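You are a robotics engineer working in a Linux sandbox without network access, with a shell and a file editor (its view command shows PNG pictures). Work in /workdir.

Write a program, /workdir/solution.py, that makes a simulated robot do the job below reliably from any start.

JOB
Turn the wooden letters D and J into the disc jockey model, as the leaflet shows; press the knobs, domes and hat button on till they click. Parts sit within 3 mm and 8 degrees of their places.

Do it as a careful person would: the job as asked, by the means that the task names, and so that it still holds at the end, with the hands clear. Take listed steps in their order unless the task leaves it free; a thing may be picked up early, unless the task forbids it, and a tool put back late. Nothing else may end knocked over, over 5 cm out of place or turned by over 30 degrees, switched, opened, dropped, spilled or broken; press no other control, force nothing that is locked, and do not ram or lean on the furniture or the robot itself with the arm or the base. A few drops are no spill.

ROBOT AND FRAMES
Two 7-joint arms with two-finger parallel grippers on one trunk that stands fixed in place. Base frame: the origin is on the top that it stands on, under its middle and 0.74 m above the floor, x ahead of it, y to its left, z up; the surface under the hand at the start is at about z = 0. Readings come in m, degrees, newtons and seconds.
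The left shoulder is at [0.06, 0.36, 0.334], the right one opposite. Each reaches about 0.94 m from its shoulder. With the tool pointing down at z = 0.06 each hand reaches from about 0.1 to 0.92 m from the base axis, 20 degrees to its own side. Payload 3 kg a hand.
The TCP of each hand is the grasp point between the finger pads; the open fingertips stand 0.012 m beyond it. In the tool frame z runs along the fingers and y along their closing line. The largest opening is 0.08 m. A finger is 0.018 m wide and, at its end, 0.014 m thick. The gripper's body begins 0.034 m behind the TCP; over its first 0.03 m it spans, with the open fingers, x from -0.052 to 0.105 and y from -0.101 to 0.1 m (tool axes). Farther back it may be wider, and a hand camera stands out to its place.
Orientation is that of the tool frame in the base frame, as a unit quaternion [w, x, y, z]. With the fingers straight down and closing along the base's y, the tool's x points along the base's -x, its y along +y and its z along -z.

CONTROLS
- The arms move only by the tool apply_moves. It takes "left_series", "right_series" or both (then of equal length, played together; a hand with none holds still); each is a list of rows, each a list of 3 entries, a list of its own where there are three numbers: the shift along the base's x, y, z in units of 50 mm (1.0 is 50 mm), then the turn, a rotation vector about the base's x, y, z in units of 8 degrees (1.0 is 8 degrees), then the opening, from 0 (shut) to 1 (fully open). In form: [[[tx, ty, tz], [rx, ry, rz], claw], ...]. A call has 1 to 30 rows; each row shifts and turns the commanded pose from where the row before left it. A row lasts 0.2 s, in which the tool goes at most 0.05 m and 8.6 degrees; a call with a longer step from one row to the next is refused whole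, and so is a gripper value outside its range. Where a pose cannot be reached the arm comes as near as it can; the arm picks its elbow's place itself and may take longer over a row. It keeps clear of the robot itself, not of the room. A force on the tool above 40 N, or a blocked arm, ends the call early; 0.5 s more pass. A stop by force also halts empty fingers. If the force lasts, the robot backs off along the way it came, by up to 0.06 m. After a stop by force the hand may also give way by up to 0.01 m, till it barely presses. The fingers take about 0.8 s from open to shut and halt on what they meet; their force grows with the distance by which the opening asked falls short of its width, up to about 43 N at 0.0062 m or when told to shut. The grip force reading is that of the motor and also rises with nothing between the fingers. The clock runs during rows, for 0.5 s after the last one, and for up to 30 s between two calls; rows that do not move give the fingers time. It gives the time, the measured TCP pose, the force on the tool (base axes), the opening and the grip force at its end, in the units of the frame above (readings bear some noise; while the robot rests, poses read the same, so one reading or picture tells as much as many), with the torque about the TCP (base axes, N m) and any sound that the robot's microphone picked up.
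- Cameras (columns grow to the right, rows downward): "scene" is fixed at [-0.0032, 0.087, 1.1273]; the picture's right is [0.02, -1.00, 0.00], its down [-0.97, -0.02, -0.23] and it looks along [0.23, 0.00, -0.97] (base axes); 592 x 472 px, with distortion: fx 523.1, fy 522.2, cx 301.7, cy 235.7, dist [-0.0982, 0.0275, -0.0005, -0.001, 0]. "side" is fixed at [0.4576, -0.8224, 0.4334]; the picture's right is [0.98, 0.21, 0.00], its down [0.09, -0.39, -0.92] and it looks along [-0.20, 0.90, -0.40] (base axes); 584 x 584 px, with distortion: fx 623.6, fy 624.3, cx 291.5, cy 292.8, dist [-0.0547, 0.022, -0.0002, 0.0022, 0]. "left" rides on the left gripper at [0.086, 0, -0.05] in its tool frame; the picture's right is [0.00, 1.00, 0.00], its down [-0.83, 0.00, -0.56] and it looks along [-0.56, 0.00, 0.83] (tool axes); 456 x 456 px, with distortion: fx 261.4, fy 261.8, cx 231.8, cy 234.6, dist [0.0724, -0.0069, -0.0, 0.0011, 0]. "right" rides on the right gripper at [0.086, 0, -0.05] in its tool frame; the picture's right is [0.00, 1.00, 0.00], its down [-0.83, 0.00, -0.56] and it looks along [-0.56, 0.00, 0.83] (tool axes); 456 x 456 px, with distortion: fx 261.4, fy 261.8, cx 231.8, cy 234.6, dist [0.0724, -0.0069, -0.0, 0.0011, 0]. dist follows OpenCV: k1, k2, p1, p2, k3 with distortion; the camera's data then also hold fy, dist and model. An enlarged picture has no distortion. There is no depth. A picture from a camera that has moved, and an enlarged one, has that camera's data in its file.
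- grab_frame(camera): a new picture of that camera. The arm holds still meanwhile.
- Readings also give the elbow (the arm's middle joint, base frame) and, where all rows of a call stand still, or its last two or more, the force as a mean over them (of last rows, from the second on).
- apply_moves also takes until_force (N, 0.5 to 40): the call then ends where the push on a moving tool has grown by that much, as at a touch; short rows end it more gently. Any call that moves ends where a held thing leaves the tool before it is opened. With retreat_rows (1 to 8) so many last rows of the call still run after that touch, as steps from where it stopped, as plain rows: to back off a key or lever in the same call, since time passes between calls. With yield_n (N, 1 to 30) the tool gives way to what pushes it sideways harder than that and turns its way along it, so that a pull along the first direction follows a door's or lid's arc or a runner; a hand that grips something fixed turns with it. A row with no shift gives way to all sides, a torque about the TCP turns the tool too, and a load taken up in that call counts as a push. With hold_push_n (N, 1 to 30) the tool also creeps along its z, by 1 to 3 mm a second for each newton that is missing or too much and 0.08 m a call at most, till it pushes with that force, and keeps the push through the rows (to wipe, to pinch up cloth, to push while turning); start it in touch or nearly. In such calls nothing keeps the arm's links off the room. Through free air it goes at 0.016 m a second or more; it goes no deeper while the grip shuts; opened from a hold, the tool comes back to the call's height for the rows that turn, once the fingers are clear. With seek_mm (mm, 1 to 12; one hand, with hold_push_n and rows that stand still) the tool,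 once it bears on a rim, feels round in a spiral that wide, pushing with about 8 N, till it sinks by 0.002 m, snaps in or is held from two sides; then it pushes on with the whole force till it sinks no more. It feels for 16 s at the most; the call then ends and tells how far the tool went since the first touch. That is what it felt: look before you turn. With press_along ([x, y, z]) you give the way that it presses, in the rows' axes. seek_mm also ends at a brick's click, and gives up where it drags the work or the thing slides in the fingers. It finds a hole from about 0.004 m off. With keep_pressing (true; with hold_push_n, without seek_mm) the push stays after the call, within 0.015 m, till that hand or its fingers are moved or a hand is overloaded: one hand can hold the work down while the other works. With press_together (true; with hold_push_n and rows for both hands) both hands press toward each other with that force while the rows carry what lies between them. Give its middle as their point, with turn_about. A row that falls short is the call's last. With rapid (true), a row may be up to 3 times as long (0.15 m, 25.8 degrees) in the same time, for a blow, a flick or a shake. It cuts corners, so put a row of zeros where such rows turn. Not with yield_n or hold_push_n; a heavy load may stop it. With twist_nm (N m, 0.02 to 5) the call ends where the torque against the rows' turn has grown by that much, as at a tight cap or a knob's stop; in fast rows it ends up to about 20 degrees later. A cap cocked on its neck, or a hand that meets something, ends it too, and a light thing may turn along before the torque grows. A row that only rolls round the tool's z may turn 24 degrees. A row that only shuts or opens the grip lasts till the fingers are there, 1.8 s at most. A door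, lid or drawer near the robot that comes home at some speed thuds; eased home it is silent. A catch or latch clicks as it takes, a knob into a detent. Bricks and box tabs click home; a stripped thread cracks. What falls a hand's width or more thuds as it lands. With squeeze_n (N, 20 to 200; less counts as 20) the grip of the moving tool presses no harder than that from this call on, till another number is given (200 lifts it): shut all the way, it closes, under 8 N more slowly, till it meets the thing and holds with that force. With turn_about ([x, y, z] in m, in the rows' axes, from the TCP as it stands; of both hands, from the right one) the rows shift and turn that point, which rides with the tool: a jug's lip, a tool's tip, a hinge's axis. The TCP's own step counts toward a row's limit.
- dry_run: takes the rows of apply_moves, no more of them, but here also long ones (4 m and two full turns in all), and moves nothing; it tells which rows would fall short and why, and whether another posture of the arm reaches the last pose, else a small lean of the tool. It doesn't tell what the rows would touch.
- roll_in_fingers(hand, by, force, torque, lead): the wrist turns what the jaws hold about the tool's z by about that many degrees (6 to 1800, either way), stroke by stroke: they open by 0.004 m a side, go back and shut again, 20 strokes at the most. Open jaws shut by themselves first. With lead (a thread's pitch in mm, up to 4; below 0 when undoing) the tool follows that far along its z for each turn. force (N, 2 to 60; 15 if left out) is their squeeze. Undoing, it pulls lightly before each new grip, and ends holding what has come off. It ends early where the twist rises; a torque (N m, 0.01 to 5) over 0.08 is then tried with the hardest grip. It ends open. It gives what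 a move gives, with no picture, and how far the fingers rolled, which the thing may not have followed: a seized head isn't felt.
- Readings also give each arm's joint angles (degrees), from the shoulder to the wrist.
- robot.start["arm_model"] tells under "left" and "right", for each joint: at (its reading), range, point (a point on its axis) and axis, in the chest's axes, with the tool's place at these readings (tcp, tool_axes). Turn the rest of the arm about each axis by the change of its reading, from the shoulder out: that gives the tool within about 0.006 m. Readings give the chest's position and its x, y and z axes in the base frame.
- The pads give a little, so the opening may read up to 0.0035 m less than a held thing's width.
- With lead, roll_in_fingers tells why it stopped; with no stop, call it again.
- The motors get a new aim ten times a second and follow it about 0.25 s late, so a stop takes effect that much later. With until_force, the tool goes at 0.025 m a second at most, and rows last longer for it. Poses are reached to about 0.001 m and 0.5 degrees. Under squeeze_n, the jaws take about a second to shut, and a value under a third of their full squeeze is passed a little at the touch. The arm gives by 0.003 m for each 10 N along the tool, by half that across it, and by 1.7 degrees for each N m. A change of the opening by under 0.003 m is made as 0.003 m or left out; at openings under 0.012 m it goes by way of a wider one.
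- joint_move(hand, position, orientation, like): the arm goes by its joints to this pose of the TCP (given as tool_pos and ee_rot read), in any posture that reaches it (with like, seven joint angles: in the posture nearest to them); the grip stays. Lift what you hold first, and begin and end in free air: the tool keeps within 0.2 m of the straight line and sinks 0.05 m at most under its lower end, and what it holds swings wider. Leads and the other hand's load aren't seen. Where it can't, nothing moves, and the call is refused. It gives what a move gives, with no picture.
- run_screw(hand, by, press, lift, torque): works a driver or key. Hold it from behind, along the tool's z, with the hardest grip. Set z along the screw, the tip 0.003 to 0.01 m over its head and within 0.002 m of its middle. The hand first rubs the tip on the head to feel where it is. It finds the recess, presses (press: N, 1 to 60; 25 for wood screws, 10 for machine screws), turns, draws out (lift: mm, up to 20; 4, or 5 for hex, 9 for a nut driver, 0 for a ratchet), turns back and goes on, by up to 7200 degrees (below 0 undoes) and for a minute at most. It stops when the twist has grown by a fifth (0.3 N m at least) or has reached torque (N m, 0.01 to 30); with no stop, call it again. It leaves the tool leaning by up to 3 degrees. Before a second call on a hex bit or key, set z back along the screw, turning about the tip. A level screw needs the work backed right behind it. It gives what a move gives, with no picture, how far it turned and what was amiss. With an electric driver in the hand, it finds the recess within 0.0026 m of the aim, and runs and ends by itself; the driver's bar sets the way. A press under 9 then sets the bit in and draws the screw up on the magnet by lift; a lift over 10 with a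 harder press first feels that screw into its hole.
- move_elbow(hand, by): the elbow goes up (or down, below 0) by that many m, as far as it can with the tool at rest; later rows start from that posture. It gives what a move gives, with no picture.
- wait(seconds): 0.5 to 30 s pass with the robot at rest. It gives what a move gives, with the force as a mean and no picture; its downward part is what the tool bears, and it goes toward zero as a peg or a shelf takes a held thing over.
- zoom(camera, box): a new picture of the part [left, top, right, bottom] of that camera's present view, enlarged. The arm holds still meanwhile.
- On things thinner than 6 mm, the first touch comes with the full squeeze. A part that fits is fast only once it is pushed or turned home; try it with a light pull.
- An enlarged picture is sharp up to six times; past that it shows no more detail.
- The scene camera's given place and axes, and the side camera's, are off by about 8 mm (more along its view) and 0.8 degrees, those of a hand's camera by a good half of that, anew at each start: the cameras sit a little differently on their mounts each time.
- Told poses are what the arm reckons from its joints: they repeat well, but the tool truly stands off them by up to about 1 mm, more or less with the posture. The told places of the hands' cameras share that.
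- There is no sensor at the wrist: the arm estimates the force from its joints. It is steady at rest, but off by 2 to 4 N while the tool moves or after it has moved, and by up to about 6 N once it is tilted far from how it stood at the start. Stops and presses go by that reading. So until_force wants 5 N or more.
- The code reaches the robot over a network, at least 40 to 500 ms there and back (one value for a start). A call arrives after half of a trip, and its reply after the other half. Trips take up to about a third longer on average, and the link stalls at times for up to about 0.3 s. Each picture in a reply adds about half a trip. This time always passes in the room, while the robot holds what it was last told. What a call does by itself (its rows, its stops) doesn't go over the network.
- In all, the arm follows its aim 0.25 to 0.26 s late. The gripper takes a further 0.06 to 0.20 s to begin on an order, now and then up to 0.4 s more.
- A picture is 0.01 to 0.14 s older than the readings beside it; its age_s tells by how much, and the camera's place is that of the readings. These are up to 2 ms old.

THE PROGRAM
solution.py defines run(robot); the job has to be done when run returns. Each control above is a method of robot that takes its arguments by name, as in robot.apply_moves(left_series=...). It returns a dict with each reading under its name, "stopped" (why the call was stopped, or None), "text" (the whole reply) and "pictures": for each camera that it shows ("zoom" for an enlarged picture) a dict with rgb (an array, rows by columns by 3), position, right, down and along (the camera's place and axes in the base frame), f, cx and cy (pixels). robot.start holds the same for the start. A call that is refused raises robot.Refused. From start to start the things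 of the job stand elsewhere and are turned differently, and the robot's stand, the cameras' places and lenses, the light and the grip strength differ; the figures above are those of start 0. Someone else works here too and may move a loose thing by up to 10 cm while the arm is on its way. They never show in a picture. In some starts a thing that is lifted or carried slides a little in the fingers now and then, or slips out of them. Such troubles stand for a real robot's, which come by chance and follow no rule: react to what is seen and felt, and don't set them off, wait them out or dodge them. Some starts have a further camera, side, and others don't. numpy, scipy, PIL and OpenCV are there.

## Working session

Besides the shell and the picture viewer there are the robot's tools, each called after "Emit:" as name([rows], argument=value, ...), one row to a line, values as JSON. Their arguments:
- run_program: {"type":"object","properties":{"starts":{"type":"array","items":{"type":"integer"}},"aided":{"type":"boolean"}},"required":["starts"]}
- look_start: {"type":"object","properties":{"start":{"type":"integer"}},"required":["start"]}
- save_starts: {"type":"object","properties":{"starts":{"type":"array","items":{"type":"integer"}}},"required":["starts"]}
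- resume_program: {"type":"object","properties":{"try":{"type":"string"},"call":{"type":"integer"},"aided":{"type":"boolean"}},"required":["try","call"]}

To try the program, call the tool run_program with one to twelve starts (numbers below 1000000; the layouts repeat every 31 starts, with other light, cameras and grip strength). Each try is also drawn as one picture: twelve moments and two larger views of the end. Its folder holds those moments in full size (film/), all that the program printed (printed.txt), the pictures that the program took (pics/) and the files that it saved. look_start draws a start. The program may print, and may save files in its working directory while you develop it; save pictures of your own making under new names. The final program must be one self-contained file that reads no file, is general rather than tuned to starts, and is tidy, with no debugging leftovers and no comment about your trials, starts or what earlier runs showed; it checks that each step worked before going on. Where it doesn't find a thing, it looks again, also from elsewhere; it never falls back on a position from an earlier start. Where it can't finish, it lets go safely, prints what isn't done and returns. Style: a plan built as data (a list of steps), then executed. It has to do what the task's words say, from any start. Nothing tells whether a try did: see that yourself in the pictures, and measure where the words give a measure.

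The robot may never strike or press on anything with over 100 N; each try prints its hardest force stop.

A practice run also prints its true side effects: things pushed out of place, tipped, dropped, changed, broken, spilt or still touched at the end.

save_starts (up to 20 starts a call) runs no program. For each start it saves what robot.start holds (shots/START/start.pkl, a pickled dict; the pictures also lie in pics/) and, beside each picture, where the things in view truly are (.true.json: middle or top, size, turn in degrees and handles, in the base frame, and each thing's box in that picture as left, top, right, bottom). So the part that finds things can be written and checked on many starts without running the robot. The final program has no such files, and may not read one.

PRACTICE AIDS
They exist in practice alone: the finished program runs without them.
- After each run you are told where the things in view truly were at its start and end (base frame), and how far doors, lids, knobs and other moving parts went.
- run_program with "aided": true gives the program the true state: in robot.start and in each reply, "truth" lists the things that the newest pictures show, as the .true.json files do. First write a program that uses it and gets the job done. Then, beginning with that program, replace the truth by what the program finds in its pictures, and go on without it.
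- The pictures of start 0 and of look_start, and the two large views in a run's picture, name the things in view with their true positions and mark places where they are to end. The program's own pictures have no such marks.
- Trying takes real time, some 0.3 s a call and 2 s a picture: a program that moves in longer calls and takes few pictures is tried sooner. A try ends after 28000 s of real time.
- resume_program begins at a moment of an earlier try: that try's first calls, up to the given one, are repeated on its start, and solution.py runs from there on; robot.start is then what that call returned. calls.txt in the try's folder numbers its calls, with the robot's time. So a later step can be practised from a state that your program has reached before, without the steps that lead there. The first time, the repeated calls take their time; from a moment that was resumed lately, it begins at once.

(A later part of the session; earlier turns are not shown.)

```bash
cd /workdir; cat src/30_arm.py src/35_space.py
```

```text
# ----------------------------------------------------------------------------
# Kinematics and the robot's own shape
# ----------------------------------------------------------------------------

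UPPER_ARM, FOREARM, ELBOW_OFFSET, WRIST_OFFSET, TOOL_LENGTH = 0.316, 0.384, 0.0825, 0.088, 0.207
LINKS = [frame(turn(0, twist * DEG), turn(0, twist * DEG) @ [a, 0, d]) for a, d, twist in (
    (0, 0, 0), (0, 0, -90), (0, UPPER_ARM, 90), (ELBOW_OFFSET, 0, 90),
    (-ELBOW_OFFSET, FOREARM, -90), (0, 0, 90), (WRIST_OFFSET, 0, 90))]
TOOL = frame(turn(2, np.pi), [0, 0, TOOL_LENGTH])
CAMERA_MOUNT = frame(turn(1, -34.23 * DEG) @ turn(2, 90 * DEG), [0.0863, 0, -0.0507])

# Balls (link, x, y, z, radius) that cover an arm; link 0 is its foot and link 8 the tool.
BALLS = np.array([
    (0, 0, 0, -0.29, 0.078), (0, -0.075, 0, -0.29, 0.08), (0, 0, 0, -0.21, 0.064),
    (1, 0, 0, -0.16, 0.06), (1, 0, -0.02, -0.1, 0.062), (1, 0, -0.04, -0.04, 0.062), (1, 0, -0.075, 0, 0.06),
    (2, 0, 0, 0.025, 0.06), (2, 0, 0, 0.075, 0.06), (2, 0, -0.06, 0.035, 0.06), (2, 0, -0.115, 0.01, 0.06),
    (2, 0, -0.17, 0, 0.06), (3, 0, 0, -0.1, 0.06), (3, 0.03, 0.015, -0.05, 0.06), (3, 0.08, 0.02, 0, 0.056),
    (3, 0.08, 0.062, 0, 0.056), (4, 0, 0, 0.02, 0.056), (4, 0, 0, 0.062, 0.056), (4, -0.05, 0.045, 0.02, 0.06),
    (4, -0.082, 0.095, 0, 0.06), (5, 0, 0, -0.225, 0.06), (5, 0, 0.03, -0.185, 0.052), (5, 0, 0.07, -0.14, 0.037),
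    (5, 0, 0.085, -0.1, 0.035), (5, 0, 0.09, -0.055, 0.038), (5, 0, 0.08, 0, 0.053), (5, 0, 0.035, 0, 0.053),
    (6, 0, 0, 0.005, 0.053), (6, 0.045, 0.01, 0, 0.05), (6, 0.088, 0.04, 0, 0.05), (6, 0.088, -0.01, 0, 0.05),
    (8, 0, 0, -0.13, 0.05), (8, 0.058, 0, -0.122, 0.032), (8, 0, -0.058, -0.122, 0.032)]
    + [(8, 0, y, -0.08, 0.035) for y in (-0.075, -0.038, 0, 0.038, 0.075)]
    + [(8, 0, y, -0.052, 0.026) for y in (-0.084, -0.056, -0.028, 0, 0.028, 0.056, 0.084)]
    + [(8, 0.093, 0, -0.06, 0.022), (8, 0.05, 0, -0.078, 0.018)])
BALL_LINK, BALL_RADIUS = BALLS[:, 0].astype(int), BALLS[:, 4]
ON_HAND = (BALL_LINK == 8) & (BALLS[:, 3] > -0.1)
ON_SHOULDER = (BALL_LINK < 2) | ((BALL_LINK == 2) & (norm(BALLS[:, 1:4]) < 0.1))
SELF_PAIRS = np.nonzero(((BALL_LINK[:, None] <= 2) & (BALL_LINK >= 5)) | ((BALL_LINK[:, None] <= 4) & (BALL_LINK == 8))
                        | ((BALL_LINK[:, None] == 5) & (BALLS[:, None, 3] < -0.09) & ON_HAND))


class Chain:
    """One seven-joint arm: poses from joint angles, and joint angles from poses."""

    def __init__(self, side, start):
        model = start['arm_model'][side]
        mirror = -1 if side == 'left' else 1
        self.signs = np.array([mirror, 1, mirror, -1, mirror, -1, mirror]) * DEG
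        self.zero = np.array([0, 0, 0, 0, 0, np.pi, 0])
        ends = np.array([self.from_reading(end) for end in np.transpose(model['range'])])
        self.low, self.high = ends.min(0), ends.max(0)
        self.shoulder = np.array(start['chest position']) + model['point'][0]
        self.rest = np.array([0, -0.3, 0, -2.0, 0, 1.7, 0])

    def from_reading(self, degrees):
        return np.asarray(degrees) * self.signs + self.zero

    def to_reading(self, q):
        return ((q - self.zero) / self.signs).tolist()

    def links(self, q):
        """Frames of the foot, the seven links and the tool, stacked on the third axis from the end."""
        q = np.asarray(q)
        out = [np.broadcast_to(frame(pos=self.shoulder), q.shape[:-1] + (4, 4))]
        for i, link in enumerate(LINKS):
            out.append(out[-1] @ link @ frame(turn(2, q[..., i])))
        return np.stack(out + [out[-1] @ TOOL], -3)

    def tool(self, q):
        return self.links(q)[..., 8, :, :]

    @staticmethod
    def balls(links):
        own = links[..., BALL_LINK, :3, :]
        return np.einsum('...ij,...j->...i', own[..., :3], BALLS[:, 1:4]) + own[..., 3]

    def margin(self, q):
        return np.minimum(q - self.low, self.high - q).min(-1)

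    def awkwardness(self, q):
        """Small for a posture with the elbow up and every joint well inside its range."""
        room = np.minimum(q - self.low, self.high - q)
        weights = np.array([0.04, 0.05, 0.3, 0.02, 0.15, 0.03, 0.02])
        stretched = np.maximum(q[..., 3] + 0.9, 0)
        return ((q - self.rest) ** 2 @ weights + 6 * np.sum(np.maximum(0.3 - room, 0) ** 2, -1)
                + 6 * stretched ** 2)

    def solve(self, poses, samples=48):
        """All postures for each pose, with the last joint sampled: (poses, postures, 7) and their validity."""
        q7 = np.linspace(self.low[6], self.high[6], samples + 2)[1:-1]
        flange = (poses @ inverse(TOOL))[:, None]
        rot6 = flange[..., :3, :3] @ turn(2, -q7) @ LINKS[6][:3, :3].T
        to_shoulder = self.shoulder - flange[..., :3, 3] + WRIST_OFFSET * rot6[..., 0]
        vx, vy, vz = np.einsum('...ji,...j->i...', rot6, to_shoulder)
        a, upper, fore = ELBOW_OFFSET, UPPER_ARM, FOREARM
        along, across = upper * fore - a * a, a * (upper + fore)
        bend = (norm(to_shoulder) ** 2 - 2 * a * a - upper ** 2 - fore ** 2) / (2 * np.hypot(along, across))
        q4 = -np.arctan2(across, along) - np.arccos(np.clip(bend, -1, 1))
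        ux = a - a * np.cos(q4) - upper * np.sin(q4)
        swing = (a * np.sin(q4) - upper * np.cos(q4) - fore) / np.maximum(np.hypot(vx, vy), 1e-9)
        found = []
        for branch in (1, -1):
            q6 = (np.arctan2(vx, vy) + branch * np.arccos(np.clip(swing, -1, 1)) + 1) % (2 * np.pi) - 1
            q5 = np.arctan2(vz * np.sign(ux), (np.cos(q6) * vx - np.sin(q6) * vy) * np.sign(ux))
            rot3 = rot6
            for link, angle in ((5, q6), (4, q5), (3, q4)):
                rot3 = rot3 @ turn(2, -angle) @ LINKS[link][:3, :3].T
            for flip in (1, -1):
                found.append(np.stack([
                    np.arctan2(flip * rot3[..., 1, 2], flip * rot3[..., 0, 2]),
                    flip * np.arccos(np.clip(rot3[..., 2, 2], -1, 1)),
                    np.arctan2(flip * rot3[..., 2, 1], -flip * rot3[..., 2, 0]),
                    q4, q5, q6, np.broadcast_to(q7, q4.shape)], -1))
        q = np.concatenate(found, 1)
        return q, np.tile((np.abs(bend) < 1) & (np.abs(swing) < 1), 4) & (self.margin(q) > 1.5 * DEG)

    def follow(self, q, pose):
        """The postures reached from q by the least joint motion to nearby poses, and whether they get there."""
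        q = np.array(q)
        for _ in range(6):
            links = self.links(q)
            tool, axes = links[:, 8], links[:, 1:8, :3, 2]
            jacobian = np.concatenate([np.cross(axes, tool[:, None, :3, 3] - links[:, 1:8, :3, 3]), axes * 0.3], -1)
            miss = np.concatenate([pose[..., :3, 3] - tool[:, :3, 3],
                                   0.3 * vector_of(pose[..., :3, :3] @ np.swapaxes(tool[:, :3, :3], 1, 2))], -1)
            square = np.swapaxes(jacobian, 1, 2) @ jacobian + 1e-5 * np.eye(6)
            q += np.clip((jacobian @ np.linalg.solve(square, miss[..., None]))[..., 0], -0.4, 0.4)
        return q, (norm(miss) < 1 * MM) & (self.margin(q) > 1 * DEG)


# ----------------------------------------------------------------------------
# Free space and routes through it
# ----------------------------------------------------------------------------

MAX_OPENING = 0.08
TRAVEL_HEIGHT = 0.095  # above any loose part, wherever it may have been put
# Boxes (low, high) in the tool frame; those of a finger count y from its pad outward.
HAND_BOXES = np.array([
    [(-0.02, -0.104, -0.055), (0.02, 0.104, -0.0335)], [(-0.032, -0.104, -0.105), (0.032, 0.104, -0.055)],
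    [(0.074, -0.014, -0.08), (0.113, 0.014, -0.04)], [(0.03, -0.007, -0.095), (0.08, 0.007, -0.055)]])
FINGER_BOXES = np.array([
    [(-0.009, 0, -0.006), (0.009, 0.0145, 0.012)], [(-0.0098, 0, -0.02), (0.0098, 0.0215, -0.006)],
    [(-0.0105, 0, -0.034), (0.0105, 0.0265, -0.02)]])
CORNERS = np.array(list(itertools.product((0, 1), repeat=3)))


def box_corners(boxes):
    return (boxes[:, :1] + CORNERS * (boxes[:, 1:] - boxes[:, :1])).reshape(-1, 3)


def finger_balls(opening):
    return np.array([(0, s * (opening / 2 + y), z, r) for s in (1, -1)
                     for y, z, r in ((0.007, 0.003, 0.013), (0.013, -0.02, 0.016))])


def hand_distances(points, pose, opening):
    """The least distance from points to the fingers, and to the rest of the hand, exact up to a centimetre."""
    x, y, z = pose[:3, :3].T.astype(np.float32) @ points.T - (pose[:3, 3] @ pose[:3, :3]).astype(np.float32)[:, None]
    y = np.abs(y)
    by_finger = (np.abs(x) < 0.02) & (z < 0.022) & (z > -0.044) & (y < opening / 2 + 0.036)
    by_hand = (z < -0.023) & (z > -0.115) & (x > -0.042) & (x < 0.123) & (y < 0.114)
    return [box_distance(np.c_[x[near], y[near] - inset, z[near]][:, None], boxes[:, 0], boxes[:, 1]).min(initial=0.01)
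            for near, inset, boxes in ((by_finger, opening / 2, FINGER_BOXES), (by_hand, 0, HAND_BOXES))]


class Space:
    """What one arm has to keep clear of: bodies, loose points, the table, two walls and the other arm's balls."""

    def __init__(self, bodies, points, corner, other_balls):
        self.bodies, self.corner, self.other_balls = bodies, corner[:2], other_balls
        self.points = np.vstack([points] + [body.cloud for body in bodies]).astype(np.float32)
        self.tree = cKDTree(self.points)

    def bounds_gap(self, points):
        return np.minimum(points[..., 2], (self.corner - points[..., :2]).min(-1))

    def arm_gaps(self, chain, q, extra=None):
        """Gaps of the arm to the room and to itself; extra balls on the tool bring the hand into the count."""
        links = chain.links(q)
        centres = chain.balls(links)
        i, j = SELF_PAIRS
        own = (norm(centres[:, i] - centres[:, j]) - BALL_RADIUS[i] - BALL_RADIUS[j]).min(-1)
        moving = ~ON_SHOULDER & (~ON_HAND | (extra is not None))
        balls, radii = centres[:, moving], BALL_RADIUS[moving]
        if extra is not None:
            riding = carry(links[:, 8], extra[:, :3])
            lower = BALL_LINK <= 4
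            reach = norm(riding[:, :, None] - centres[:, None, lower]) - extra[:, 3:] - BALL_RADIUS[lower]
            own = np.minimum(own, reach.min((1, 2)))
            balls, radii = np.concatenate([balls, riding], 1), np.concatenate([radii, extra[:, 3]])
        other = self.other_balls
        square = (balls ** 2).sum(-1)[..., None] + (other[:, :3] ** 2).sum(-1) - 2 * balls @ other[:, :3].T
        near = np.minimum(self.tree.query(balls, distance_upper_bound=0.11)[0], self.bounds_gap(balls))
        near = np.minimum(near, (np.sqrt(np.maximum(square, 0)) - other[:, 3]).min(-1) - 0.01)
        return (near - radii).min(-1), own

    def hand_gaps(self, pose, opening):
        """The gaps of the fingers and of the hand's body to the surroundings, exact up to a centimetre."""
        tips = box_corners(FINGER_BOXES) + Y * opening / 2
        tips, hand = carry(pose, np.vstack([tips, tips * [1, -1, 1]])), carry(pose, box_corners(HAND_BOXES))
        gaps = np.minimum([self.bounds_gap(tips).min(), self.bounds_gap(hand).min()],
                          hand_distances(self.points, pose, opening))
        for body in self.bodies:
            if body.shape.radius > 0.06:
                gaps[0] = min(gaps[0], body.shape.depth(carry(inverse(body.pose), tips)).min())
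        return gaps


def travel_of(a, b):
    """Roughly how far, in metres, the arm's far end sweeps between two postures."""
    return np.abs(a - b) @ [0.6, 0.6, 0.45, 0.45, 0.25, 0.25, 0.12]


def find_route(chain, space, start, goal, extra, rng):
    """Postures to pass from start to goal, straight in the joints from each to the next, or None."""
    def lowest(q):
        hand = np.vstack([BALLS[ON_HAND, 1:], extra])
        return (carry(chain.tool(q), hand[:, :3])[..., 2] - hand[:, 3]).min(-1)

    ends = np.array([start, goal])
    end_places = chain.tool(ends)[:, :3, 3]
    end_gaps, end_own = space.arm_gaps(chain, ends, extra)
    end_gaps, least_own = np.minimum(end_gaps, 0.012) - 0.003, min(0.015, end_own.min() - 0.002)
    least_height = min(TRAVEL_HEIGHT, lowest(ends).min()) - 0.01

    def free_share(a, b):
        q = np.linspace(a, b, int(travel_of(a, b) / 0.03) + 3)
        places = chain.tool(q)[:, :3, 3]
        need = np.minimum(0.03, (end_gaps + 0.15 * norm(places[:, None] - end_places)).min(1))
        room, own = space.arm_gaps(chain, q, extra)
        blocked = np.nonzero((room < need) | (own < least_own) | (lowest(q) < least_height))[0]
        return 1.0 if not len(blocked) else max(0, blocked[0] - 1) / len(q)

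    def free(a, b):
        return free_share(a, b) == 1

    def raised():
        for height in (0.05, 0.1, 0.17, 0.25):
            lifted, fine = chain.follow(ends, shifted(chain.tool(ends), height * UP))
            middle = ends.mean(0, keepdims=True)
            middle, middle_fine = chain.follow(middle, shifted(chain.tool(middle), height * UP))
            for vias, usable in ((middle, middle_fine[0]), (lifted[:1], fine[0]), (lifted[1:], fine[1]),
                                 (lifted, fine.all())):
                path = [start, *vias, goal]
                if usable and all(free(a, b) for a, b in zip(path, path[1:])):
                    return path

    def grown():
        trees = [[[start]], [[goal]]]
        for attempt in range(400):
            aim = ends[0] + rng.random() * (ends[1] - ends[0]) if attempt % 3 else chain.rest
            aim = np.clip(aim + rng.normal(0, 0.3 + attempt / 300, 7), chain.low + 0.05, chain.high - 0.05)
            tips = {}
            for side in (attempt % 2, 1 - attempt % 2):
                branch = min(trees[side], key=lambda b: travel_of(b[-1], aim))
                share = free_share(branch[-1], aim)
                if share == 0:
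                    break
                aim = branch[-1] + share * (aim - branch[-1])
                tips[side] = branch + [aim]
                trees[side].append(tips[side])
                if len(tips) == 2 and share == 1:
                    return tips[0] + tips[1][-2::-1]

    path = [start, goal] if free(start, goal) else raised() or grown()
    if path is None:
        return None
    short, i = [start], 0
    while i < len(path) - 1:
        i = next((j for j in range(len(path) - 1, i + 1, -1) if free(path[i], path[j])), i + 1)
        short.append(path[i])
    return [q for a, b in zip(short, short[1:]) for q in gentle_legs(chain, a, b)]


def gentle_legs(chain, a, b):
    """Splits a joint move until the tool neither swings wide of the straight line nor dips."""
    places = chain.tool(np.linspace(a, b, 11))[:, :3, 3]
    if (norm(places - np.linspace(places[0], places[-1], 11)).max() < 0.12
            and places[:, 2].min() > min(places[0, 2], places[-1, 2]) - 0.03):
        return [b]
    return gentle_legs(chain, a, (a + b) / 2) + gentle_legs(chain, (a + b) / 2, b)
```

```bash
cd /workdir; cat src/40_edges.py src/45_fit.py src/55_room.py
```

```text
# ----------------------------------------------------------------------------
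# Pictures, and fitting shapes to their edges
# ----------------------------------------------------------------------------

class Camera:
    """What has been learnt of a camera: how it truly sits on its mount, how sure that is, and its colour cast."""

    def __init__(self):
        self.correction = np.eye(4)
        self.covariance = np.diag([6 * MM] * 3 + [0.6 * DEG] * 3) ** 2
        self.gain = np.ones(3, np.float32)


class View:
    """A picture without distortion, with the pose of its camera and the robot's bodies that may show in it."""

    def __init__(self, picture, camera, riders=(), balls=np.zeros((0, 4))):
        self.raw, self.camera, self.riders, self.balls = picture['rgb'], camera, list(riders), balls
        self.size = np.array(self.raw.shape[1::-1])
        self.focal = np.array([picture['f'], picture.get('fy', picture['f'])])
        self.middle = np.array([picture['cx'], picture['cy']])
        u, _, vt = np.linalg.svd(np.transpose([picture['right'], picture['down'], picture['along']]))
        self.told = frame(u @ vt, picture['position'])

    @property
    def pose(self):
        return self.told @ self.camera.correction

    @property
    def tool(self):
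        return self.told @ inverse(CAMERA_MOUNT)

    @property
    def rgb(self):
        return self.raw * self.camera.gain

    @property
    def eye(self):
        return self.pose[:3, 3]

    @cached_property
    def labels(self):
        return paint_labels(cv2.GaussianBlur(self.rgb, (0, 0), 0.8), 0.14 * self.focal[0] / self.eye[2])

    @property
    def matrix(self):
        """The 3 x 4 matrix that takes points to pixels times their depth."""
        pose = self.pose
        optics = np.array([[self.focal[0], 0, self.middle[0]], [0, self.focal[1], self.middle[1]], [0, 0, 1]])
        return optics @ pose[:3, :3].T @ np.c_[np.eye(3), -pose[:3, 3]]

    def project(self, points):
        """Pixels and depths of points."""
        matrix, shape = self.matrix, np.shape(points)[:-1]
        scaled = matrix[:, :3] @ np.reshape(points, (-1, 3)).T + matrix[:, 3:]
        return (scaled[:2] / np.maximum(scaled[2], 1e-3)).T.reshape(shape + (2,)), scaled[2].reshape(shape)

    def rays(self, pixels):
        """Rays through pixels, scaled to a depth of one."""
        back = np.linalg.inv(self.matrix[:, :3])
        return pixels @ back[:, :2].T + back[:, 2]

    def holds(self, pixels, border=0):
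        x, y = pixels[..., 0], pixels[..., 1]
        return (np.minimum(x, y) >= border) & (x <= self.size[0] - 1 - border) & (y <= self.size[1] - 1 - border)

    @lru_cache(maxsize=32)
    def blurred(self, blur):
        return cv2.GaussianBlur(self.raw.astype(np.uint16) * 64, (0, 0), blur)

    def sample(self, pixels, blur=0.6):
        flat = np.asarray(pixels, np.float32).reshape(len(pixels), -1, 2)
        levels = cv2.remap(self.blurred(blur), flat, None, cv2.INTER_LINEAR, borderMode=cv2.BORDER_REPLICATE)
        return levels.reshape(pixels.shape[:-1] + (3,)) * (self.camera.gain / 64)


def trace_body(body, eye, rays):
    """Depths at which rays from an eye meet a body, with the normals and colours there (-1 on a miss)."""
    shape, rot = body.shape, body.pose[:3, :3]
    to_centre = body.centre - eye
    near = np.nonzero((to_centre @ to_centre - shape.radius ** 2) * dot(rays, rays) < (rays @ to_centre) ** 2)[0]
    depth, normal, colour = np.full(len(rays), np.inf), np.zeros((len(rays), 3)), np.full(len(rays), -1)
    if len(near):
        depth[near], plane = shape.trace((eye - body.pose[:3, 3]) @ rot, rays[near] @ rot)
        normal[near] = shape.planes[plane, :3]
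        colour[near] = np.where(np.isfinite(depth[near]), shape.colours[shape.plane_piece[plane]], -1)
    return depth, normal, colour


def in_the_way(bodies, eye, rays):
    """Those bodies that a bundle of rays comes near."""
    if not len(rays) or not bodies:
        return []
    middle = unit(rays.mean(0))
    width = np.arccos(min(1, (unit(rays) @ middle).min()))
    centres, radii = np.array([body.centre for body in bodies]) - eye, np.array([body.shape.radius for body in bodies])
    near = (angle_between(centres, middle) < width + np.arcsin(np.minimum(1, radii / norm(centres)))) | (radii > norm(centres))
    return list(itertools.compress(bodies, near))


def nearest_depth(bodies, eye, rays):
    depths = [trace_body(body, eye, rays)[0] for body in in_the_way(bodies, eye, rays)]
    return np.min([np.full(len(rays), np.inf)] + depths, 0)


@dataclass
class Edges:
    """Samples of the edges that a shape shows in one view."""
    ends: np.ndarray      # the two corners that each lies between
    share: np.ndarray     # how far from the first to the second
    across: np.ndarray    # unit normal in the picture
    sides: np.ndarray     # colours behind and ahead along that normal, -1 for the background
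    length: np.ndarray    # the pixels of edge that each stands for

    def points(self, shape):
        a, b = shape.corners[self.ends[:, 0]], shape.corners[self.ends[:, 1]]
        return a + self.share[:, None] * (b - a)

    @property
    def weight(self):
        """Borders of a colour count fully; creases, and wood against the wooden table, show less surely."""
        faint = (self.sides < 0) | (self.sides == WOOD)
        return np.where((self.sides[:, 0] == self.sides[:, 1]) | faint.all(1), 0.45, 1.0)

    def only(self, keep):
        return Edges(*(column[keep] for column in vars(self).values()))


def visible_edges(view, body, others, count):
    """Up to count samples of the outline, creases and colour borders that no other body hides."""
    shape, pose = body.shape, body.pose
    eye = carry(inverse(pose), view.eye)
    facing = np.einsum('ekj,ej->ek', shape.edge_normals, eye - shape.corners[shape.edge_ends[:, 0]]) > 0
    ends = shape.edge_ends[(facing[:, 0] != facing[:, 1]) | (shape.sharp & facing[:, 0])]
    pixels = view.project(carry(pose, shape.corners))[0]
    run = pixels[ends[:, 1]] - pixels[ends[:, 0]]
    length = np.minimum(norm(run), 400)
    total = np.cumsum(length) + 1e-9
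    spacing = max(total[-1] / count, 2.5)
    marks = (np.arange(count) + 0.5) * spacing
    marks = marks[marks < total[-1]]
    which = np.searchsorted(total, marks)
    edges = Edges(ends[which], 1 - (total[which] - marks) / length[which], unit(run[which]) @ [[0, 1], [-1, 0]],
                  np.zeros((len(which), 2), int), np.full(len(which), spacing))
    pixels, depth = view.project(carry(pose, edges.points(shape)))
    inside = view.holds(pixels, 4) & (depth > 0.02)
    edges, pixels, depth = edges.only(inside), pixels[inside], depth[inside]
    beside = np.concatenate([pixels + side * 0.8 * edges.across for side in (-1, 1, 0)])
    met, normal, colour = (a.reshape(3, len(pixels), *a.shape[1:])
                           for a in trace_body(body, view.eye, view.rays(beside)))
    met = np.minimum(met, 9)
    stands_out = ((colour[0] != colour[1]) | (dot(normal[0], normal[1]) < np.cos(CREASE))
                  | (np.abs(met[0] - met[1]) > 6 * MM))
    edges.sides = colour[:2].T
    seen = stands_out & (met[2] > depth - 0.4 * MM) & (np.maximum(colour[0], colour[1]) >= 0)
    edges, pixels, depth = edges.only(seen), pixels[seen], depth[seen]
    beside = np.concatenate([pixels + side * 4 * edges.across for side in (-1, 1)])
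    hidden = nearest_depth(list(others) + view.riders, view.eye, view.rays(beside)).reshape(2, -1).min(0)
    return edges.only(hidden > depth - 3 * MM)


def match_edges(view, edges, pixels, reach):
    """For each sample, how far along its normal the picture shows the edge, and how clearly (0 to 1)."""
    step = max(1, int(round(reach / 9)))
    half = int(np.ceil(reach / step)) + 3
    offsets = np.arange(-half, half + 1) * step
    line = pixels[:, None] + offsets[:, None] * edges.across[:, None]
    along = (edges.across @ [[0, -1], [1, 0]])[:, None] * (step + 0.5)
    rgb = sum(view.sample(line + k * along, 0.6 * step) for k in (-1, 0, 1)) / 3
    logs = np.log(rgb + 14)
    change = logs[:, 2:] - logs[:, :-2]
    brightness = change @ np.float32([1, 1, 1]) / 3
    contrast = np.hypot(brightness, 1.5 * norm(change - brightness[..., None]))
    behind, ahead = edges.sides[:, :1], edges.sides[:, 1:]
    hsv = shades(rgb)
    like_behind, like_ahead = (likeness(hsv, np.where(a < 0, b, a), 2.0) for a, b in ((behind, ahead), (ahead, behind)))
    like_behind, like_ahead = like_behind[:, :-4], like_ahead[:, 4:]
    fits = ((0.12 + np.where(behind < 0, 1 - 0.7 * like_behind, like_behind))
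            * (0.12 + np.where(ahead < 0, 1 - 0.7 * like_ahead, like_ahead)))
    strength = contrast[:, 1:-1]
    peak = (strength >= contrast[:, :-2]) & (strength >= contrast[:, 2:])
    clarity = peak * strength ** 2 / (strength ** 2 + 0.07 ** 2) * np.minimum(1, 1.5 * np.sqrt(fits))
    best = np.argmax(clarity * np.sqrt(fits * strength) * np.exp(-(offsets[2:-2] / reach) ** 2), 1)
    rows = np.arange(len(pixels))
    window = rgb[rows[:, None], best[:, None] + np.arange(5)]
    level = np.einsum('nkc,nc->nk', window, window[:, 3] - window[:, 1])
    before, middle, after = (level[:, 2:] - level[:, :-2]).T
    nudge = np.clip((after - before) / np.maximum(2 * (2 * middle - before - after), 1e-6), -0.8, 0.8)
    return offsets[best + 2] + nudge * step, clarity[rows, best]


def motion_jacobian(view, points, across, pivot):
    """Pixels along the normals for each small shift and turn of points about a pivot."""
    local = (points - view.eye) @ view.pose[:3, :3]
    scaled = across * view.focal / local[..., 2:]
    by_shift = np.concatenate([scaled, -dot(scaled, local[..., :2])[..., None] / local[..., 2:]], -1)
    by_shift = by_shift @ view.pose[:3, :3].T
    return np.concatenate([by_shift, np.cross(points - pivot, by_shift)], -1)


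def nudged(pose, motion, pivot):
    """A pose after a shift and a turn about a pivot."""
    rot = rot_of(motion[..., 3:])
    return frame(rot, pivot + motion[..., :3] - (rot @ pivot[..., None])[..., 0]) @ pose


def spread(shift, angle):
    """A covariance of small motions, from the likely shift in mm and turn in degrees (one value, or one per axis)."""
    return np.diag(np.r_[np.broadcast_to(shift, 3) * MM, np.broadcast_to(angle, 3) * DEG]) ** 2


LOOSE = spread(15, 20)
FINE_REACHES = (1.5, 0.8, 0.4)
WIDE_REACHES = (5, 3) + FINE_REACHES


@dataclass
class Fit:
    motion: np.ndarray      # takes the bodies from where they were thought to be to where they show
    covariance: np.ndarray
    support: np.ndarray     # per view, the millimetres of edge that were found and that were sought
    lesson: tuple           # the camera's correction and its covariance after this fit

    @property
    def share(self):
        return self.support[:, 0].sum() / max(self.support[:, 1].sum(), 1e-6)


def fit_edges(sightings, others=(), prior=LOOSE, reaches=WIDE_REACHES, count=160, wobble=0.3, blur=0.06, learn=False):
    """Moves rigid groups of bodies, one group for each view, all by one motion until their edges match the pictures.

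    Each view may be off by a wobble of its own, and each edge by a blur (in mm, like the reaches of the search).
    With learn, the mount of the camera that took all the views is estimated along with it.
    """
    camera = sightings[0][0].camera
    correction = camera.correction
    pivot = sightings[0][1][0].centre
    size = 12 + 3 * len(sightings)
    stiffness = np.diag(np.full(size, (wobble * MM) ** -2))
    stiffness[:6, :6] = np.linalg.inv(prior)
    stiffness[6:12, 6:12] = np.linalg.inv(camera.covariance)
    state = np.zeros(size)
    for reach in reaches:
        motion = nudged(np.eye(4), state[:6], pivot)
        rows, support = [], np.zeros((len(sightings), 2))
        for index, (view, bodies) in enumerate(sightings):
            own = slice(12 + 3 * index, 15 + 3 * index)
            group = [body.moved(shifted(motion, state[own])) for body in bodies]
            found = [(body, visible_edges(view, body, [b for b in group if b is not body] + list(others), count))
                     for body in group]
            edges = Edges(*(np.concatenate([getattr(e, name) for _, e in found]) for name in vars(found[0][1])))
            if len(edges.share) < 4:
                continue
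            points = np.vstack([carry(body.pose, e.points(body.shape)) for body, e in found])
            pixels, depth = view.project(points)
            scale = view.focal[0] * MM / np.median(depth)
            offsets, clarity = match_edges(view, edges, pixels, max(2.5, reach * scale))
            jacobian = np.zeros((len(points), size))
            jacobian[:, :6] = motion_jacobian(view, points, edges.across, pivot + state[:3])
            jacobian[:, own] = jacobian[:, :3]
            if learn:
                by_eye = -motion_jacobian(view, points, edges.across, view.eye)
                jacobian[:, 6:12] = (by_eye.reshape(-1, 3) @ view.pose[:3, :3]).reshape(-1, 6)
            noise = max(0.7, max(blur, reach / 4) * scale)
            rows.append((jacobian / noise, (offsets + jacobian @ state) / noise,
                         clarity * edges.weight * min(1, 30 / len(points))))
            close = np.abs(offsets) < max(1.5, 0.3 * scale)
            worth = edges.weight * edges.length / scale
            support[index] = worth @ (close * np.minimum(1, 2 * clarity)), worth.sum()
        information = stiffness
        if rows:
            jacobian, wanted, weight = map(np.concatenate, zip(*rows))
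            for width, power in ((3, 1), (2, 1), (1.5, 1), (1.5, 2), (1.5, 2)):
                trust = weight / (1 + ((wanted - jacobian @ state) / width) ** 2) ** power
                information = stiffness + jacobian.T @ (jacobian * trust[:, None])
                state = np.linalg.solve(information, jacobian.T @ (trust * wanted))
        camera.correction = correction @ frame(rot_of(state[9:12]), state[6:9])
    covariance = np.linalg.inv(information)
    lesson, camera.correction = (camera.correction, covariance[6:12, 6:12]), correction
    return Fit(nudged(np.eye(4), state[:6], pivot), covariance[:6, :6], support, lesson)

# ----------------------------------------------------------------------------
# The room
# ----------------------------------------------------------------------------

TABLE = np.array([0.8, 1.4])
TRUNK = Kind(painted('black', lathe([(50, 0), (50, 80)]), block((-100, 75), (-30, 30), (80, 108)),
                     *limb([(0, 0, 100), (-200, 0, 900)], 24)))
FOOT = Kind(painted('white', lathe([(74, 0), (74, 15), (60, 130)]), np.vstack([block((-155, -10), (-98, 98), (0, 18)), slab(90, 130, (0, 18))])))
LEAFLET = Kind(painted('white', block((0, 200), (-210, 210), (0, 4)), prism([(0, 4), (5, 4), (165, 259), (161, 262)], 420),
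                       prism([(130, 200), (180, 4), (190, 4), (136, 208)], 330)))
LEAFLET_FROM_CORNER = np.array([-0.211, -0.7, 0])
BOARD = Kind(painted('wood', slab(270, 240, (0, 6))))
PEG_BOARD = Kind(BOARD.pieces + painted('wood', *(slab(width, depth, (6, top)) + (x, y, 0) for x, y, width, depth, top in (
    (92, -43, 15, 15, 76), (92, -43, 7, 7, 86), (92, 79, 8, 14, 16), (-25, 89, 7, 7, 16), (-62, -96, 7, 7, 16)))))
MAP_STEP = 0.003


def warmth(rgb):
    return np.log((rgb[..., 0] + 8) / (rgb[..., 2] + 8))


def find_corner(views, guess=(0.72, 0.75), reach=(0.22, 0.35)):
    """The table's far left corner, from where its warm wood gives way to the pale walls and the leaflet."""
    pairs = []
    for step in (0.012, 0.025):
        pairs += [((-step, y, 0), (step, y, 0)) for y in np.arange(-1.38, 0, 0.03) if abs(y + 0.7) > 0.3]
        pairs += [((x, -step, 0), (x, step, 0)) for x in np.arange(-0.7, 0, 0.03)]
        slope = np.array([0.16, 0, 0.26])
        pairs += [LEAFLET_FROM_CORNER + y * Y + [-step * X, step / 2 * unit(slope)] for y in np.arange(-0.2, 0.21, 0.02)]
        pairs += [LEAFLET_FROM_CORNER + share * slope + np.outer([0.21 + step, 0.21 - step / 2], side * Y)
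                  for share in np.arange(0.03, 0.5, 0.05) for side in (1, -1)]
    pairs = np.array(pairs)
    corners = np.array(list(itertools.product(*(np.arange(a - b, a + b, 0.006) for a, b in zip(guess, reach)), [0])))
    score = np.zeros(len(corners))
    for view in views:
        for chunk in np.array_split(np.arange(len(corners)), len(corners) // 300 + 1):
            pixels, depth = view.project(corners[chunk, None, None] + pairs)
            warm = warmth(view.sample(pixels, 1.5))
            seen = (view.holds(pixels) & (depth > 0.1)).all(-1)
            score[chunk] += (seen * np.clip(warm[..., 0] - warm[..., 1] - 0.03, -0.15, 0.15)).sum(-1)
    return corners[score.argmax()]


def warmth_slopes(views, origin, size):
    """How the wood's warmth changes along x and y on a level map, averaged over the views."""
    to_world = np.array([[0, MAP_STEP, origin[0]], [MAP_STEP, 0, origin[1]], [0, 0, origin[2]], [0, 0, 1]])
    total, count = np.zeros((2, size, size), np.float32), np.full((size, size), 0.3, np.float32)
    for view in views:
        warm, wood = (cv2.warpPerspective(np.float32(layer), view.matrix @ to_world, (size, size),
                                          flags=cv2.INTER_LINEAR | cv2.WARP_INVERSE_MAP)
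                      for layer in (cv2.GaussianBlur(warmth(view.rgb), (0, 0), 1.5), view.labels == WOOD))
        seen = cv2.erode(wood, np.ones((4, 4))) > 0.5
        total += np.clip(np.gradient(warm), -0.04, 0.04) * seen
        count += seen
    return cv2.GaussianBlur(np.dstack(total / count), (0, 0), 0.8)


def find_slab(views, kind, middle, reach, yaws, taken=()):
    """The best place near a middle for a wooden slab, darker than the table, that doesn't lie across those taken."""
    half = kind.shape.corners[:8].max(0)
    size = int(2 * (reach + 0.16) / MAP_STEP)
    origin = np.r_[middle[:2] - size * MAP_STEP / 2, half[2]]
    slopes = warmth_slopes(views, origin, size)
    points = origin + MAP_STEP * np.dstack([*np.indices((size, size)), np.zeros((size, size))])
    sides = np.round(half[:2] / MAP_STEP).astype(int)
    free = (norm(points[..., :2] - middle[:2]) < reach) & (np.abs(points[..., 0] - middle[0]) < 0.25)
    for body in taken:
        local = carry(inverse(body.pose), points)[..., :2]
        free &= box_distance(local, body.shape.low[:2], body.shape.high[:2]) > 0.8 * half[:2].min()
    layers, best = np.float32(np.dstack([slopes, free])), (-1, None)
    for yaw in yaws:
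        warp = cv2.getRotationMatrix2D((size / 2, size / 2), -yaw, 1)
        turned, rot, score = cv2.warpAffine(layers, warp, free.shape), turn(2, yaw * DEG), 0
        for axis in (0, 1):
            rise = ndimage.uniform_filter1d(turned[..., :2] @ np.float32(rot[:2, axis]), 2 * sides[1 - axis], 1 - axis)
            score += sum(np.sqrt(np.maximum(side * np.roll(rise, side * sides[axis], axis), 0)) for side in (1, -1))
        spot = np.unravel_index(np.argmax(score * (turned[..., 2] == 1)), score.shape)
        if score[spot] > best[0]:
            place = middle * [1, 1, 0] + rot[:, :2] @ (np.array(spot) - size / 2) * MAP_STEP
            best = (score[spot], frame(rot, place))
    return Body(kind, best[1])
```

```bash
cd /workdir; cat src/60_hand.py src/70_cell.py
```

```text
# ----------------------------------------------------------------------------
# A hand with its arm and its camera
# ----------------------------------------------------------------------------

ROW_TIME, ROW_SHIFT, ROW_TURN, MAX_ROWS = 0.2, 0.05, 8 * DEG, 30
TOOL_DOWN = np.diag([-1.0, 1.0, -1.0])
HAND_BLOCKS = Kind(painted('white', *(box_corners(box[None]) / MM for box in HAND_BOXES)))


class Setback(Exception):
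    """Something didn't go as planned; the step may be tried again."""


class Hand:
    def __init__(self, cell, side):
        start = cell.robot.start
        self.cell, self.side = cell, side
        self.chain = Chain(side, start)
        self.camera = Camera()
        self.optics = start['pictures'][side]
        self.asked_opening = start[f'{side}_gripper_width']
        self.load = None  # the part between the fingers, with its pose in the tool frame
        self.parked = False
        self.offsets = []

    def reading(self, name):
        return np.array(self.cell.reply[f'{self.side}_{name}'], float)

    @property
    def other(self):
        return next(hand for hand in self.cell.hands if hand is not self)

    @property
    def q(self):
        return self.chain.from_reading(self.reading('joint angles'))

    @property
    def pose(self):
        return frame(Rotation.from_quat(np.roll(self.reading('ee_rot'), -1)).as_matrix(), self.reading('tool_pos'))

    @property
    def opening(self):
        return float(self.reading('gripper_width'))

    def balls(self, q=None):
        return np.c_[self.chain.balls(self.chain.links(self.q if q is None else q)), BALL_RADIUS]

    def riding_balls(self):
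        """Balls in the tool frame round the fingers and what they hold."""
        balls = [finger_balls(self.opening)]
        if self.load:
            cloud = self.load.cloud
            cells = cloud[np.unique(np.round(cloud / 0.016), axis=0, return_index=True)[1]]
            balls.append(np.c_[cells, np.full(len(cells), 0.012)])
        return np.vstack(balls)

    def fingers(self, pose, opening=None):
        half = (self.opening if opening is None else opening) / 2
        return [Body(FINGER, pose @ frame(turn(2, angle)) @ frame(pos=half * Y)) for angle in (0, np.pi)]

    # -- seeing

    def snap(self, box):
        """An enlarged picture, placed in the same frame as the arm's own readings."""
        picture = dict(self.cell.call('zoom', camera=self.side, box=[float(b) for b in box])['pictures']['zoom'])
        if len(self.offsets) < 24:
            self.offsets.append(picture['position'] - carry(self.pose, CAMERA_MOUNT[:3, 3]))
        picture['position'] = picture['position'] - np.mean(self.offsets, 0)
        view = View(picture, self.camera, balls=np.vstack([self.balls()[BALL_LINK < 5], self.other.balls()]))
        view.riders = self.fingers(view.tool) + self.other.fingers(self.other.pose) + [Body(HAND_BLOCKS, self.other.pose)]
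        return view

    def zoom_on(self, points, margin):
        """A picture of points with a margin round them."""
        local = carry(inverse(self.pose @ CAMERA_MOUNT @ self.camera.correction), points)
        flat = local[:, :2] / np.maximum(local[:, 2:], 0.02)
        flat *= 1 + self.optics['dist'][0] * np.minimum(np.sum(flat ** 2, 1, keepdims=True), 2)
        size = min(self.optics['rgb'].shape[:2])
        pixels = np.clip(flat * self.optics['f'] + [self.optics['cx'], self.optics['cy']], 0, size)
        half = np.ptp(pixels, axis=0).max() / 2 + margin * self.optics['f'] / max(np.median(local[:, 2]), 0.05)
        half = np.clip(half, size / 12, size / 2)
        middle = np.clip((pixels.min(0) + pixels.max(0)) / 2, half, size - half)
        return self.snap([*(middle - half), *(middle + half)])

    def tiles(self, count):
        step = min(self.optics['rgb'].shape[:2]) / count
        return [self.snap(np.array([i, j, i + 1, j + 1]) * step) for i in range(count) for j in range(count)]

    def calibrate(self):
        """Finds how the camera sits on the hand from the fingers, at two openings."""
        sightings = []
        for opening in (0.02, MAX_OPENING):
            self.grip(opening)
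            for index, finger in enumerate(self.fingers(self.pose)):
                view = self.zoom_on(carry(finger.pose, [[0, 0.007, 0]]), 0.023)
                sightings.append((view, self.fingers(view.tool)))
                view.riders = []
        for reaches in ((9, 6, 4, 2.5), (3, 1.5, 0.8, 0.4, 0.4)):
            fit = fit_edges(sightings, prior=spread(0.05, 0.01), reaches=reaches, wobble=0.05, blur=0.25, learn=True)
            self.camera.correction = fit.lesson[0]
        self.camera.covariance = fit.lesson[1] * 4
        whites = []
        for view, fingers in sightings:
            pixels = np.argwhere(np.ones(view.size // 8)) * 8
            for finger in fingers:
                _, normals, colours = trace_body(finger, view.eye, view.rays(pixels))
                facing = (colours == WHITE) & (normals @ finger.pose[:3, :3].T @ view.tool[:3, 0] > 0.7)
                whites.append(view.raw[tuple(pixels[facing].T[::-1])] + 1.0)
        whites = np.vstack(whites)
        self.camera.gain = np.float32(np.median(whites.mean(1, keepdims=True) / whites, 0).clip(0.85, 1.18))
        return fit.share

    # -- moving

    def rows(self, shift, rotation, count):
        claw = float(np.clip(self.asked_opening / MAX_OPENING, 0, 1))
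        return [[(shift / count / ROW_SHIFT).tolist(), (rotation / count / ROW_TURN).tolist(), claw]] * count

    def play(self, rows, **options):
        self.parked = False
        return self.cell.call('apply_moves', **{f'{self.side}_series': rows}, **options)

    def grip(self, opening):
        self.asked_opening = min(opening, MAX_OPENING)
        return self.play(self.rows(np.zeros(3), np.zeros(3), 1))

    def glide(self, goal, speed=0.15, start=None, **options):
        """Moves the tool straight to a pose; gives the reason if the move was stopped."""
        start = self.pose if start is None else start
        shift, rotation = goal[:3, 3] - start[:3, 3], vector_of(goal[:3, :3] @ start[:3, :3].T)
        count = max(1, int(np.ceil(max(norm(shift) / (speed * ROW_TIME), norm(rotation) / (0.8 * ROW_TURN)))))
        rows = self.rows(shift, rotation, count)
        for first in range(0, count, MAX_ROWS):
            stopped = self.play(rows[first:first + MAX_ROWS], **options)['stopped']
            if stopped:
                return stopped

    def postures(self, space, poses, costs, extra, samples=24):
        """Postures clear of everything that reach any of the poses, with the pose's index, the best first."""
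        q, valid = self.chain.solve(poses, samples)
        which, q = np.nonzero(valid)[0], q[valid]
        order = np.argsort(np.asarray(costs)[which] + self.chain.awkwardness(q) + 0.3 * travel_of(q, self.q))[:3000]
        for batch in np.array_split(order, len(order) // 100 + 1):
            if len(batch):
                room, own = space.arm_gaps(self.chain, q[batch], extra)
                yield from ((q[i], which[i]) for i in batch[(room > 0.015) & (own > 0.018)])

    def travel(self, space, goal):
        """Goes to a posture through free air; tells whether it got there."""
        route = find_route(self.chain, space, self.q, goal, self.riding_balls(), self.cell.rng)
        for q in route or ():
            pose = self.chain.tool(q)
            self.parked = False
            try:
                reply = self.cell.call('joint_move', hand=self.side, position=pose[:3, 3].tolist(),
                                       orientation=np.roll(Rotation.from_matrix(pose[:3, :3]).as_quat(), 1).tolist(),
                                       like=self.chain.to_reading(q))
            except self.cell.robot.Refused:
                return False
            if reply['stopped']:
                raise Setback(f'the {self.side} arm was stopped on its way: {reply["stopped"]}')
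            if travel_of(self.q, q) > 0.45:
                return False
        return route is not None

    def go_to_any(self, poses, costs):
        """Goes to the best of several tool poses; gives its index, or None."""
        space, tried = self.cell.space(self), []
        for q, index in self.postures(space, poses, costs, self.riding_balls()):
            if all(travel_of(q, other) > 0.15 for other in tried):
                if self.travel(space, q):
                    return index
                tried.append(q)
                if len(tried) == 6:
                    break

    def rest_postures(self):
        """Folded high over the shoulder, the most outward first."""
        outward = 1 if self.side == 'left' else -1
        return np.array([[outward * yaw * DEG, -0.75, 0, -2.25, 0, 1.6, roll * DEG]
                         for yaw in range(75, -16, -15) for roll in (0, 90, -90)])

    def rest_posture(self):
        cell = self.cell
        space = Space(cell.mounts + cell.furniture, cell.cloth, cell.corner - cell.doubt, np.array([[9.0, 0, 0, 0]]))
        q = self.rest_postures()
        return q[np.argmax(np.minimum(space.arm_gaps(self.chain, q, self.riding_balls())[0], 0.035))]

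    def park(self):
        if not self.parked:
            goal = self.rest_posture()
            if not any(self.travel(self.cell.space(self), goal) for _ in range(2)):
                poses = shifted(self.chain.tool(goal), self.cell.rng.normal(0, 0.03, (20, 3)))
                if self.go_to_any(poses, np.zeros(len(poses))) is None:
                    raise Setback(f'the {self.side} arm finds no way to its rest')
            self.parked = True


def camera_poses(point, directions, distances, leans):
    """Tool poses from which the camera sees a point from the given directions, so many degrees off the tool's z."""
    poses, origins = [], []
    for index, direction in enumerate(directions):
        for lean in leans:
            upright_rot = rot_onto(turn(1, -lean * DEG) @ Z, -direction)
            rots = rot_of(np.outer(np.arange(12) * 30 * DEG, direction)) @ upright_rot
            for distance in distances:
                poses.append(frame(rots, point + distance * direction - rots @ CAMERA_MOUNT[:3, 3]))
                origins += [(index, distance)] * 12
    poses, origins = np.concatenate(poses), np.array(origins)
    return poses, origins[:, 0].astype(int), origins[:, 1]


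# ----------------------------------------------------------------------------
# The robot in its room
# ----------------------------------------------------------------------------

LOOK_DIRECTIONS = np.array([turn(2, azimuth * DEG) @ turn(1, slant * DEG) @ UP for slant, azimuths in (
    (5, [0]), (28, range(0, 360, 45)), (48, range(15, 360, 30))) for azimuth in azimuths])
CLOTH_HEIGHT = 0.045


class Cell:
    """The robot and what it knows of its surroundings."""

    def __init__(self, robot):
        self.robot, self.reply = robot, robot.start
        self.rng = np.random.default_rng(1)
        self.hands = [Hand(self, side) for side in ('left', 'right')]
        self.corner, self.doubt = None, 0.03
        self.mounts = [Body(TRUNK, np.eye(4))] + [Body(FOOT, frame(pos=hand.chain.shoulder * [1, 1, 0]))
                                                  for hand in self.hands]
        self.furniture = []  # the leaflet and the boards
        self.model = []      # the stage and the parts that stand on it
        self.loose = []      # the other parts, as far as they are found
        self.cloth = np.zeros((0, 3))

    def call(self, name, **arguments):
        reply = getattr(self.robot, name)(**arguments)
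        self.reply = {**self.reply, **reply}
        return reply

    @property
    def bodies(self):
        return self.mounts + self.furniture + self.model + self.loose

    def near(self, point, distance=0.2, without=()):
        return [body for body in self.bodies
                if body not in without and norm(body.centre - point) < body.shape.radius + distance]

    def space(self, hand, without=(), other_q=None):
        other = hand.other
        pose = other.pose if other_q is None else other.chain.tool(other_q)
        riding = other.riding_balls()
        balls = np.vstack([other.balls(other_q), np.c_[carry(pose, riding[:, :3]), riding[:, 3]]])
        return Space([body for body in self.bodies if body not in without], self.cloth, self.corner - self.doubt, balls)

    def hands_for(self, point):
        """The hands, the better placed first."""
        return sorted(self.hands, key=lambda hand: norm(hand.chain.shoulder - point) + 0.1 * hand.parked)

    # -- taking pictures

    def first_look(self):
        views = [View(self.call('zoom', camera=name, box=[0, 0, *picture['rgb'].shape[1::-1]])['pictures']['zoom'],
                      Camera()) for name, picture in self.robot.start['pictures'].items()]
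        self.corner = find_corner(views)
        self.furniture = [Body(LEAFLET, frame(pos=self.corner + LEAFLET_FROM_CORNER))]

    def overview(self, hand, eye, target):
        """Pictures of the table from about a given place."""
        offsets = np.array([(0, 0, 0), (-0.06, 0, 0.03), (0, -0.07 * np.sign(eye[1]), 0), (0, 0, 0.08)])
        options = [camera_poses(target, [unit(eye + offset - target)], [norm(eye + offset - target)], (22, 32))[0]
                   for offset in offsets]
        hand.other.park()
        if hand.go_to_any(np.concatenate(options), np.repeat([0, 0.6, 0.6, 0.8], len(options[0]))) is None:
            return []
        return hand.tiles(2)

    def survey(self, jitter=0.0):
        views = []
        middle = self.corner[1] - TABLE[1] / 2
        for hand, side in zip(self.hands, (1, -1)):
            for x, y in ((0.2, 0.16), (0.46, 0.16), (0.5, 0.47), (0.26, 0.5)):
                eye = np.array([x, middle + side * y, 0.42]) + self.rng.uniform(-jitter, jitter, 3)
                views += self.overview(hand, eye, np.array([0.18 + 0.45 * x, eye[1] - 0.02 * side, 0]))
        return views

    def go_look(self, points, earlier, hands=None, without=(), distances=(0.19, 0.25)):
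        """Brings a camera to where it sees points from another side than the earlier views; gives its hand, or None."""
        centre = (points.min(0) + points.max(0)) / 2
        others = self.near(centre, without=without)
        samples = points[spread_out(points, 12)] + 0.004 * UP
        costs = [4 * np.mean(nearest_depth(others, eye, samples - eye) < 0.97) for eye in centre + 0.22 * LOOK_DIRECTIONS]
        for view in earlier:
            closeness = np.minimum(1, (0.25 / norm(view.eye - centre)) ** 2)
            costs += 3 * closeness * np.exp(-(angle_between(LOOK_DIRECTIONS, view.eye - centre) / (45 * DEG)) ** 2)
        poses, which, distance = camera_poses(centre, LOOK_DIRECTIONS, distances, (12, 28))
        high = carry(poses, np.vstack([box_corners(HAND_BOXES), 0.012 * Z + np.outer([1, -1], 0.055 * Y)]))
        high = high[..., 2].min(1) > TRAVEL_HEIGHT
        for hand in hands or self.hands_for(centre):
            hand.other.park()
            if hand.go_to_any(poses[high], (np.array(costs)[which] + 4 * distance)[high]) is not None:
                return hand

    def look(self, points, earlier, count, **options):
        """Up to count close pictures of points."""
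        views = []
        for _ in range(count):
            hand = self.go_look(points, earlier + views, **options)
            if hand:
                views.append(hand.zoom_on(points, 0.022))
        return views

    # -- finding things

    def sights(self, views, points):
        """The views that show some of the points, read for paints."""
        views = [view for view in views if view.holds(view.project(points)[0]).mean() > 0.25]
        sights = [Sight(view, self.near(points.mean(0), 0.3), self.corner) for view in views]
        return [sight for sight in sights if np.mean(sight.labels_at(points) != UNSEEN) > 0.25]

    def learn_from(self, body, views):
        """Improves the mount of each camera that has seen a body from three sides."""
        for hand in self.hands:
            own = [(view, [body]) for view in views if view.camera is hand.camera]
            if len(own) > 2:
                fit = fit_edges(own, self.near(body.centre, without=[body]), spread(3, 5), (2.5, 1.5, 0.8, 0.8),
                                wobble=1.0, blur=0.3, learn=True)
                if fit.share > 0.7:
                    hand.camera.correction, hand.camera.covariance = fit.lesson

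    def examine(self, blob, wanted, views, keen):
        """The part of a wanted kind that a blob is, if any; takes further views where it is in doubt."""
        findings = []
        for looks in (0, 2, 2):
            if looks:
                views += self.look(blob.points, [sight.view for sight in sights], looks)
            sights = self.sights(views, blob.points)
            blobs = find_blobs(sights, np.maximum(blob.points.min(0) - 0.008, [-9, -9, 0]), blob.points.max(0) + 0.008,
                               0.0025)
            blob = next((new for new in blobs if new.colour == blob.colour), None)
            kinds = [kind for kind in dict.fromkeys(wanted) if blob and blob.may_be(kind)]
            if not kinds:
                return None
            findings = search(kinds, blob, sights, self.near(blob.centre), self.rng)
            share = findings[0].fit.share if findings else 0
            if findings and beyond_doubt(findings) or (looks and share > 0.75):
                break
            if not (keen or share > 0.55):
                return None
        if share > 0.55 and findings[0].colour > 0.5:
            self.learn_from(findings[0].body, [sight.view for sight in sights])
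            return findings[0].body

    def identify(self, wanted, views, low, high):
        """Adds parts of the wanted kinds that lie in a region to the loose ones; gives the kinds still missing."""
        wanted, views = list(wanted), list(views)
        blobs = find_blobs([Sight(view, self.bodies, self.corner) for view in views], low, high, 0.004)
        cloths = [blob.points for blob in blobs if blob.volume > 0.0008 and blob.colour < WHITE]
        if cloths and not len(self.cloth):
            self.cloth = cloths[0][cloths[0][:, 2] < CLOTH_HEIGHT]
        blobs = [blob for blob in blobs if blob.points[:, 2].min() < 0.05]
        blobs.sort(key=lambda blob: (blob.points[:, 2].min() > 0.02, blob.colour))
        for keen in (False, True):
            for blob in blobs:
                while any(blob.may_be(kind) for kind in wanted):
                    body = self.examine(blob, wanted, views, keen)
                    if body is None:
                        break
                    self.loose.append(body)
                    wanted.remove(body.kind)
        return wanted

    def find_furniture(self, views):
        def refined(body, shift, angle, reaches):
            prior = spread((shift, shift, 0.1), (0.01, 0.01, angle))
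            return body.moved(fit_edges([(view, [body]) for view in views], (), prior, reaches, 400, 0.5, 0.5).motion)

        self.corner, self.doubt = find_corner(views, self.corner, (0.04, 0.04)), 0.012
        leaflet = refined(Body(LEAFLET, frame(pos=self.corner + LEAFLET_FROM_CORNER)), 15, 3, (20, 12, 6, 3, 2))
        middle = self.corner - np.r_[TABLE / 2, 0]
        self.model = [find_slab(views, STAGE, middle, 0.45, range(0, 180, 2))]
        left, right = (find_slab(views, BOARD, middle + side * 0.3 * Y, 0.25, range(-20, 21), self.model) for side in (1, -1))
        self.furniture = [leaflet, refined(left, 4, 1, (4, 3, 2)), Body(PEG_BOARD, refined(right, 4, 1, (4, 3, 2)).pose)]

    def take_stock(self, wanted, views):
        high = self.corner + 0.08 * UP
        return self.identify(wanted, views, np.r_[0, high[1] - TABLE[1], 0], high)
```

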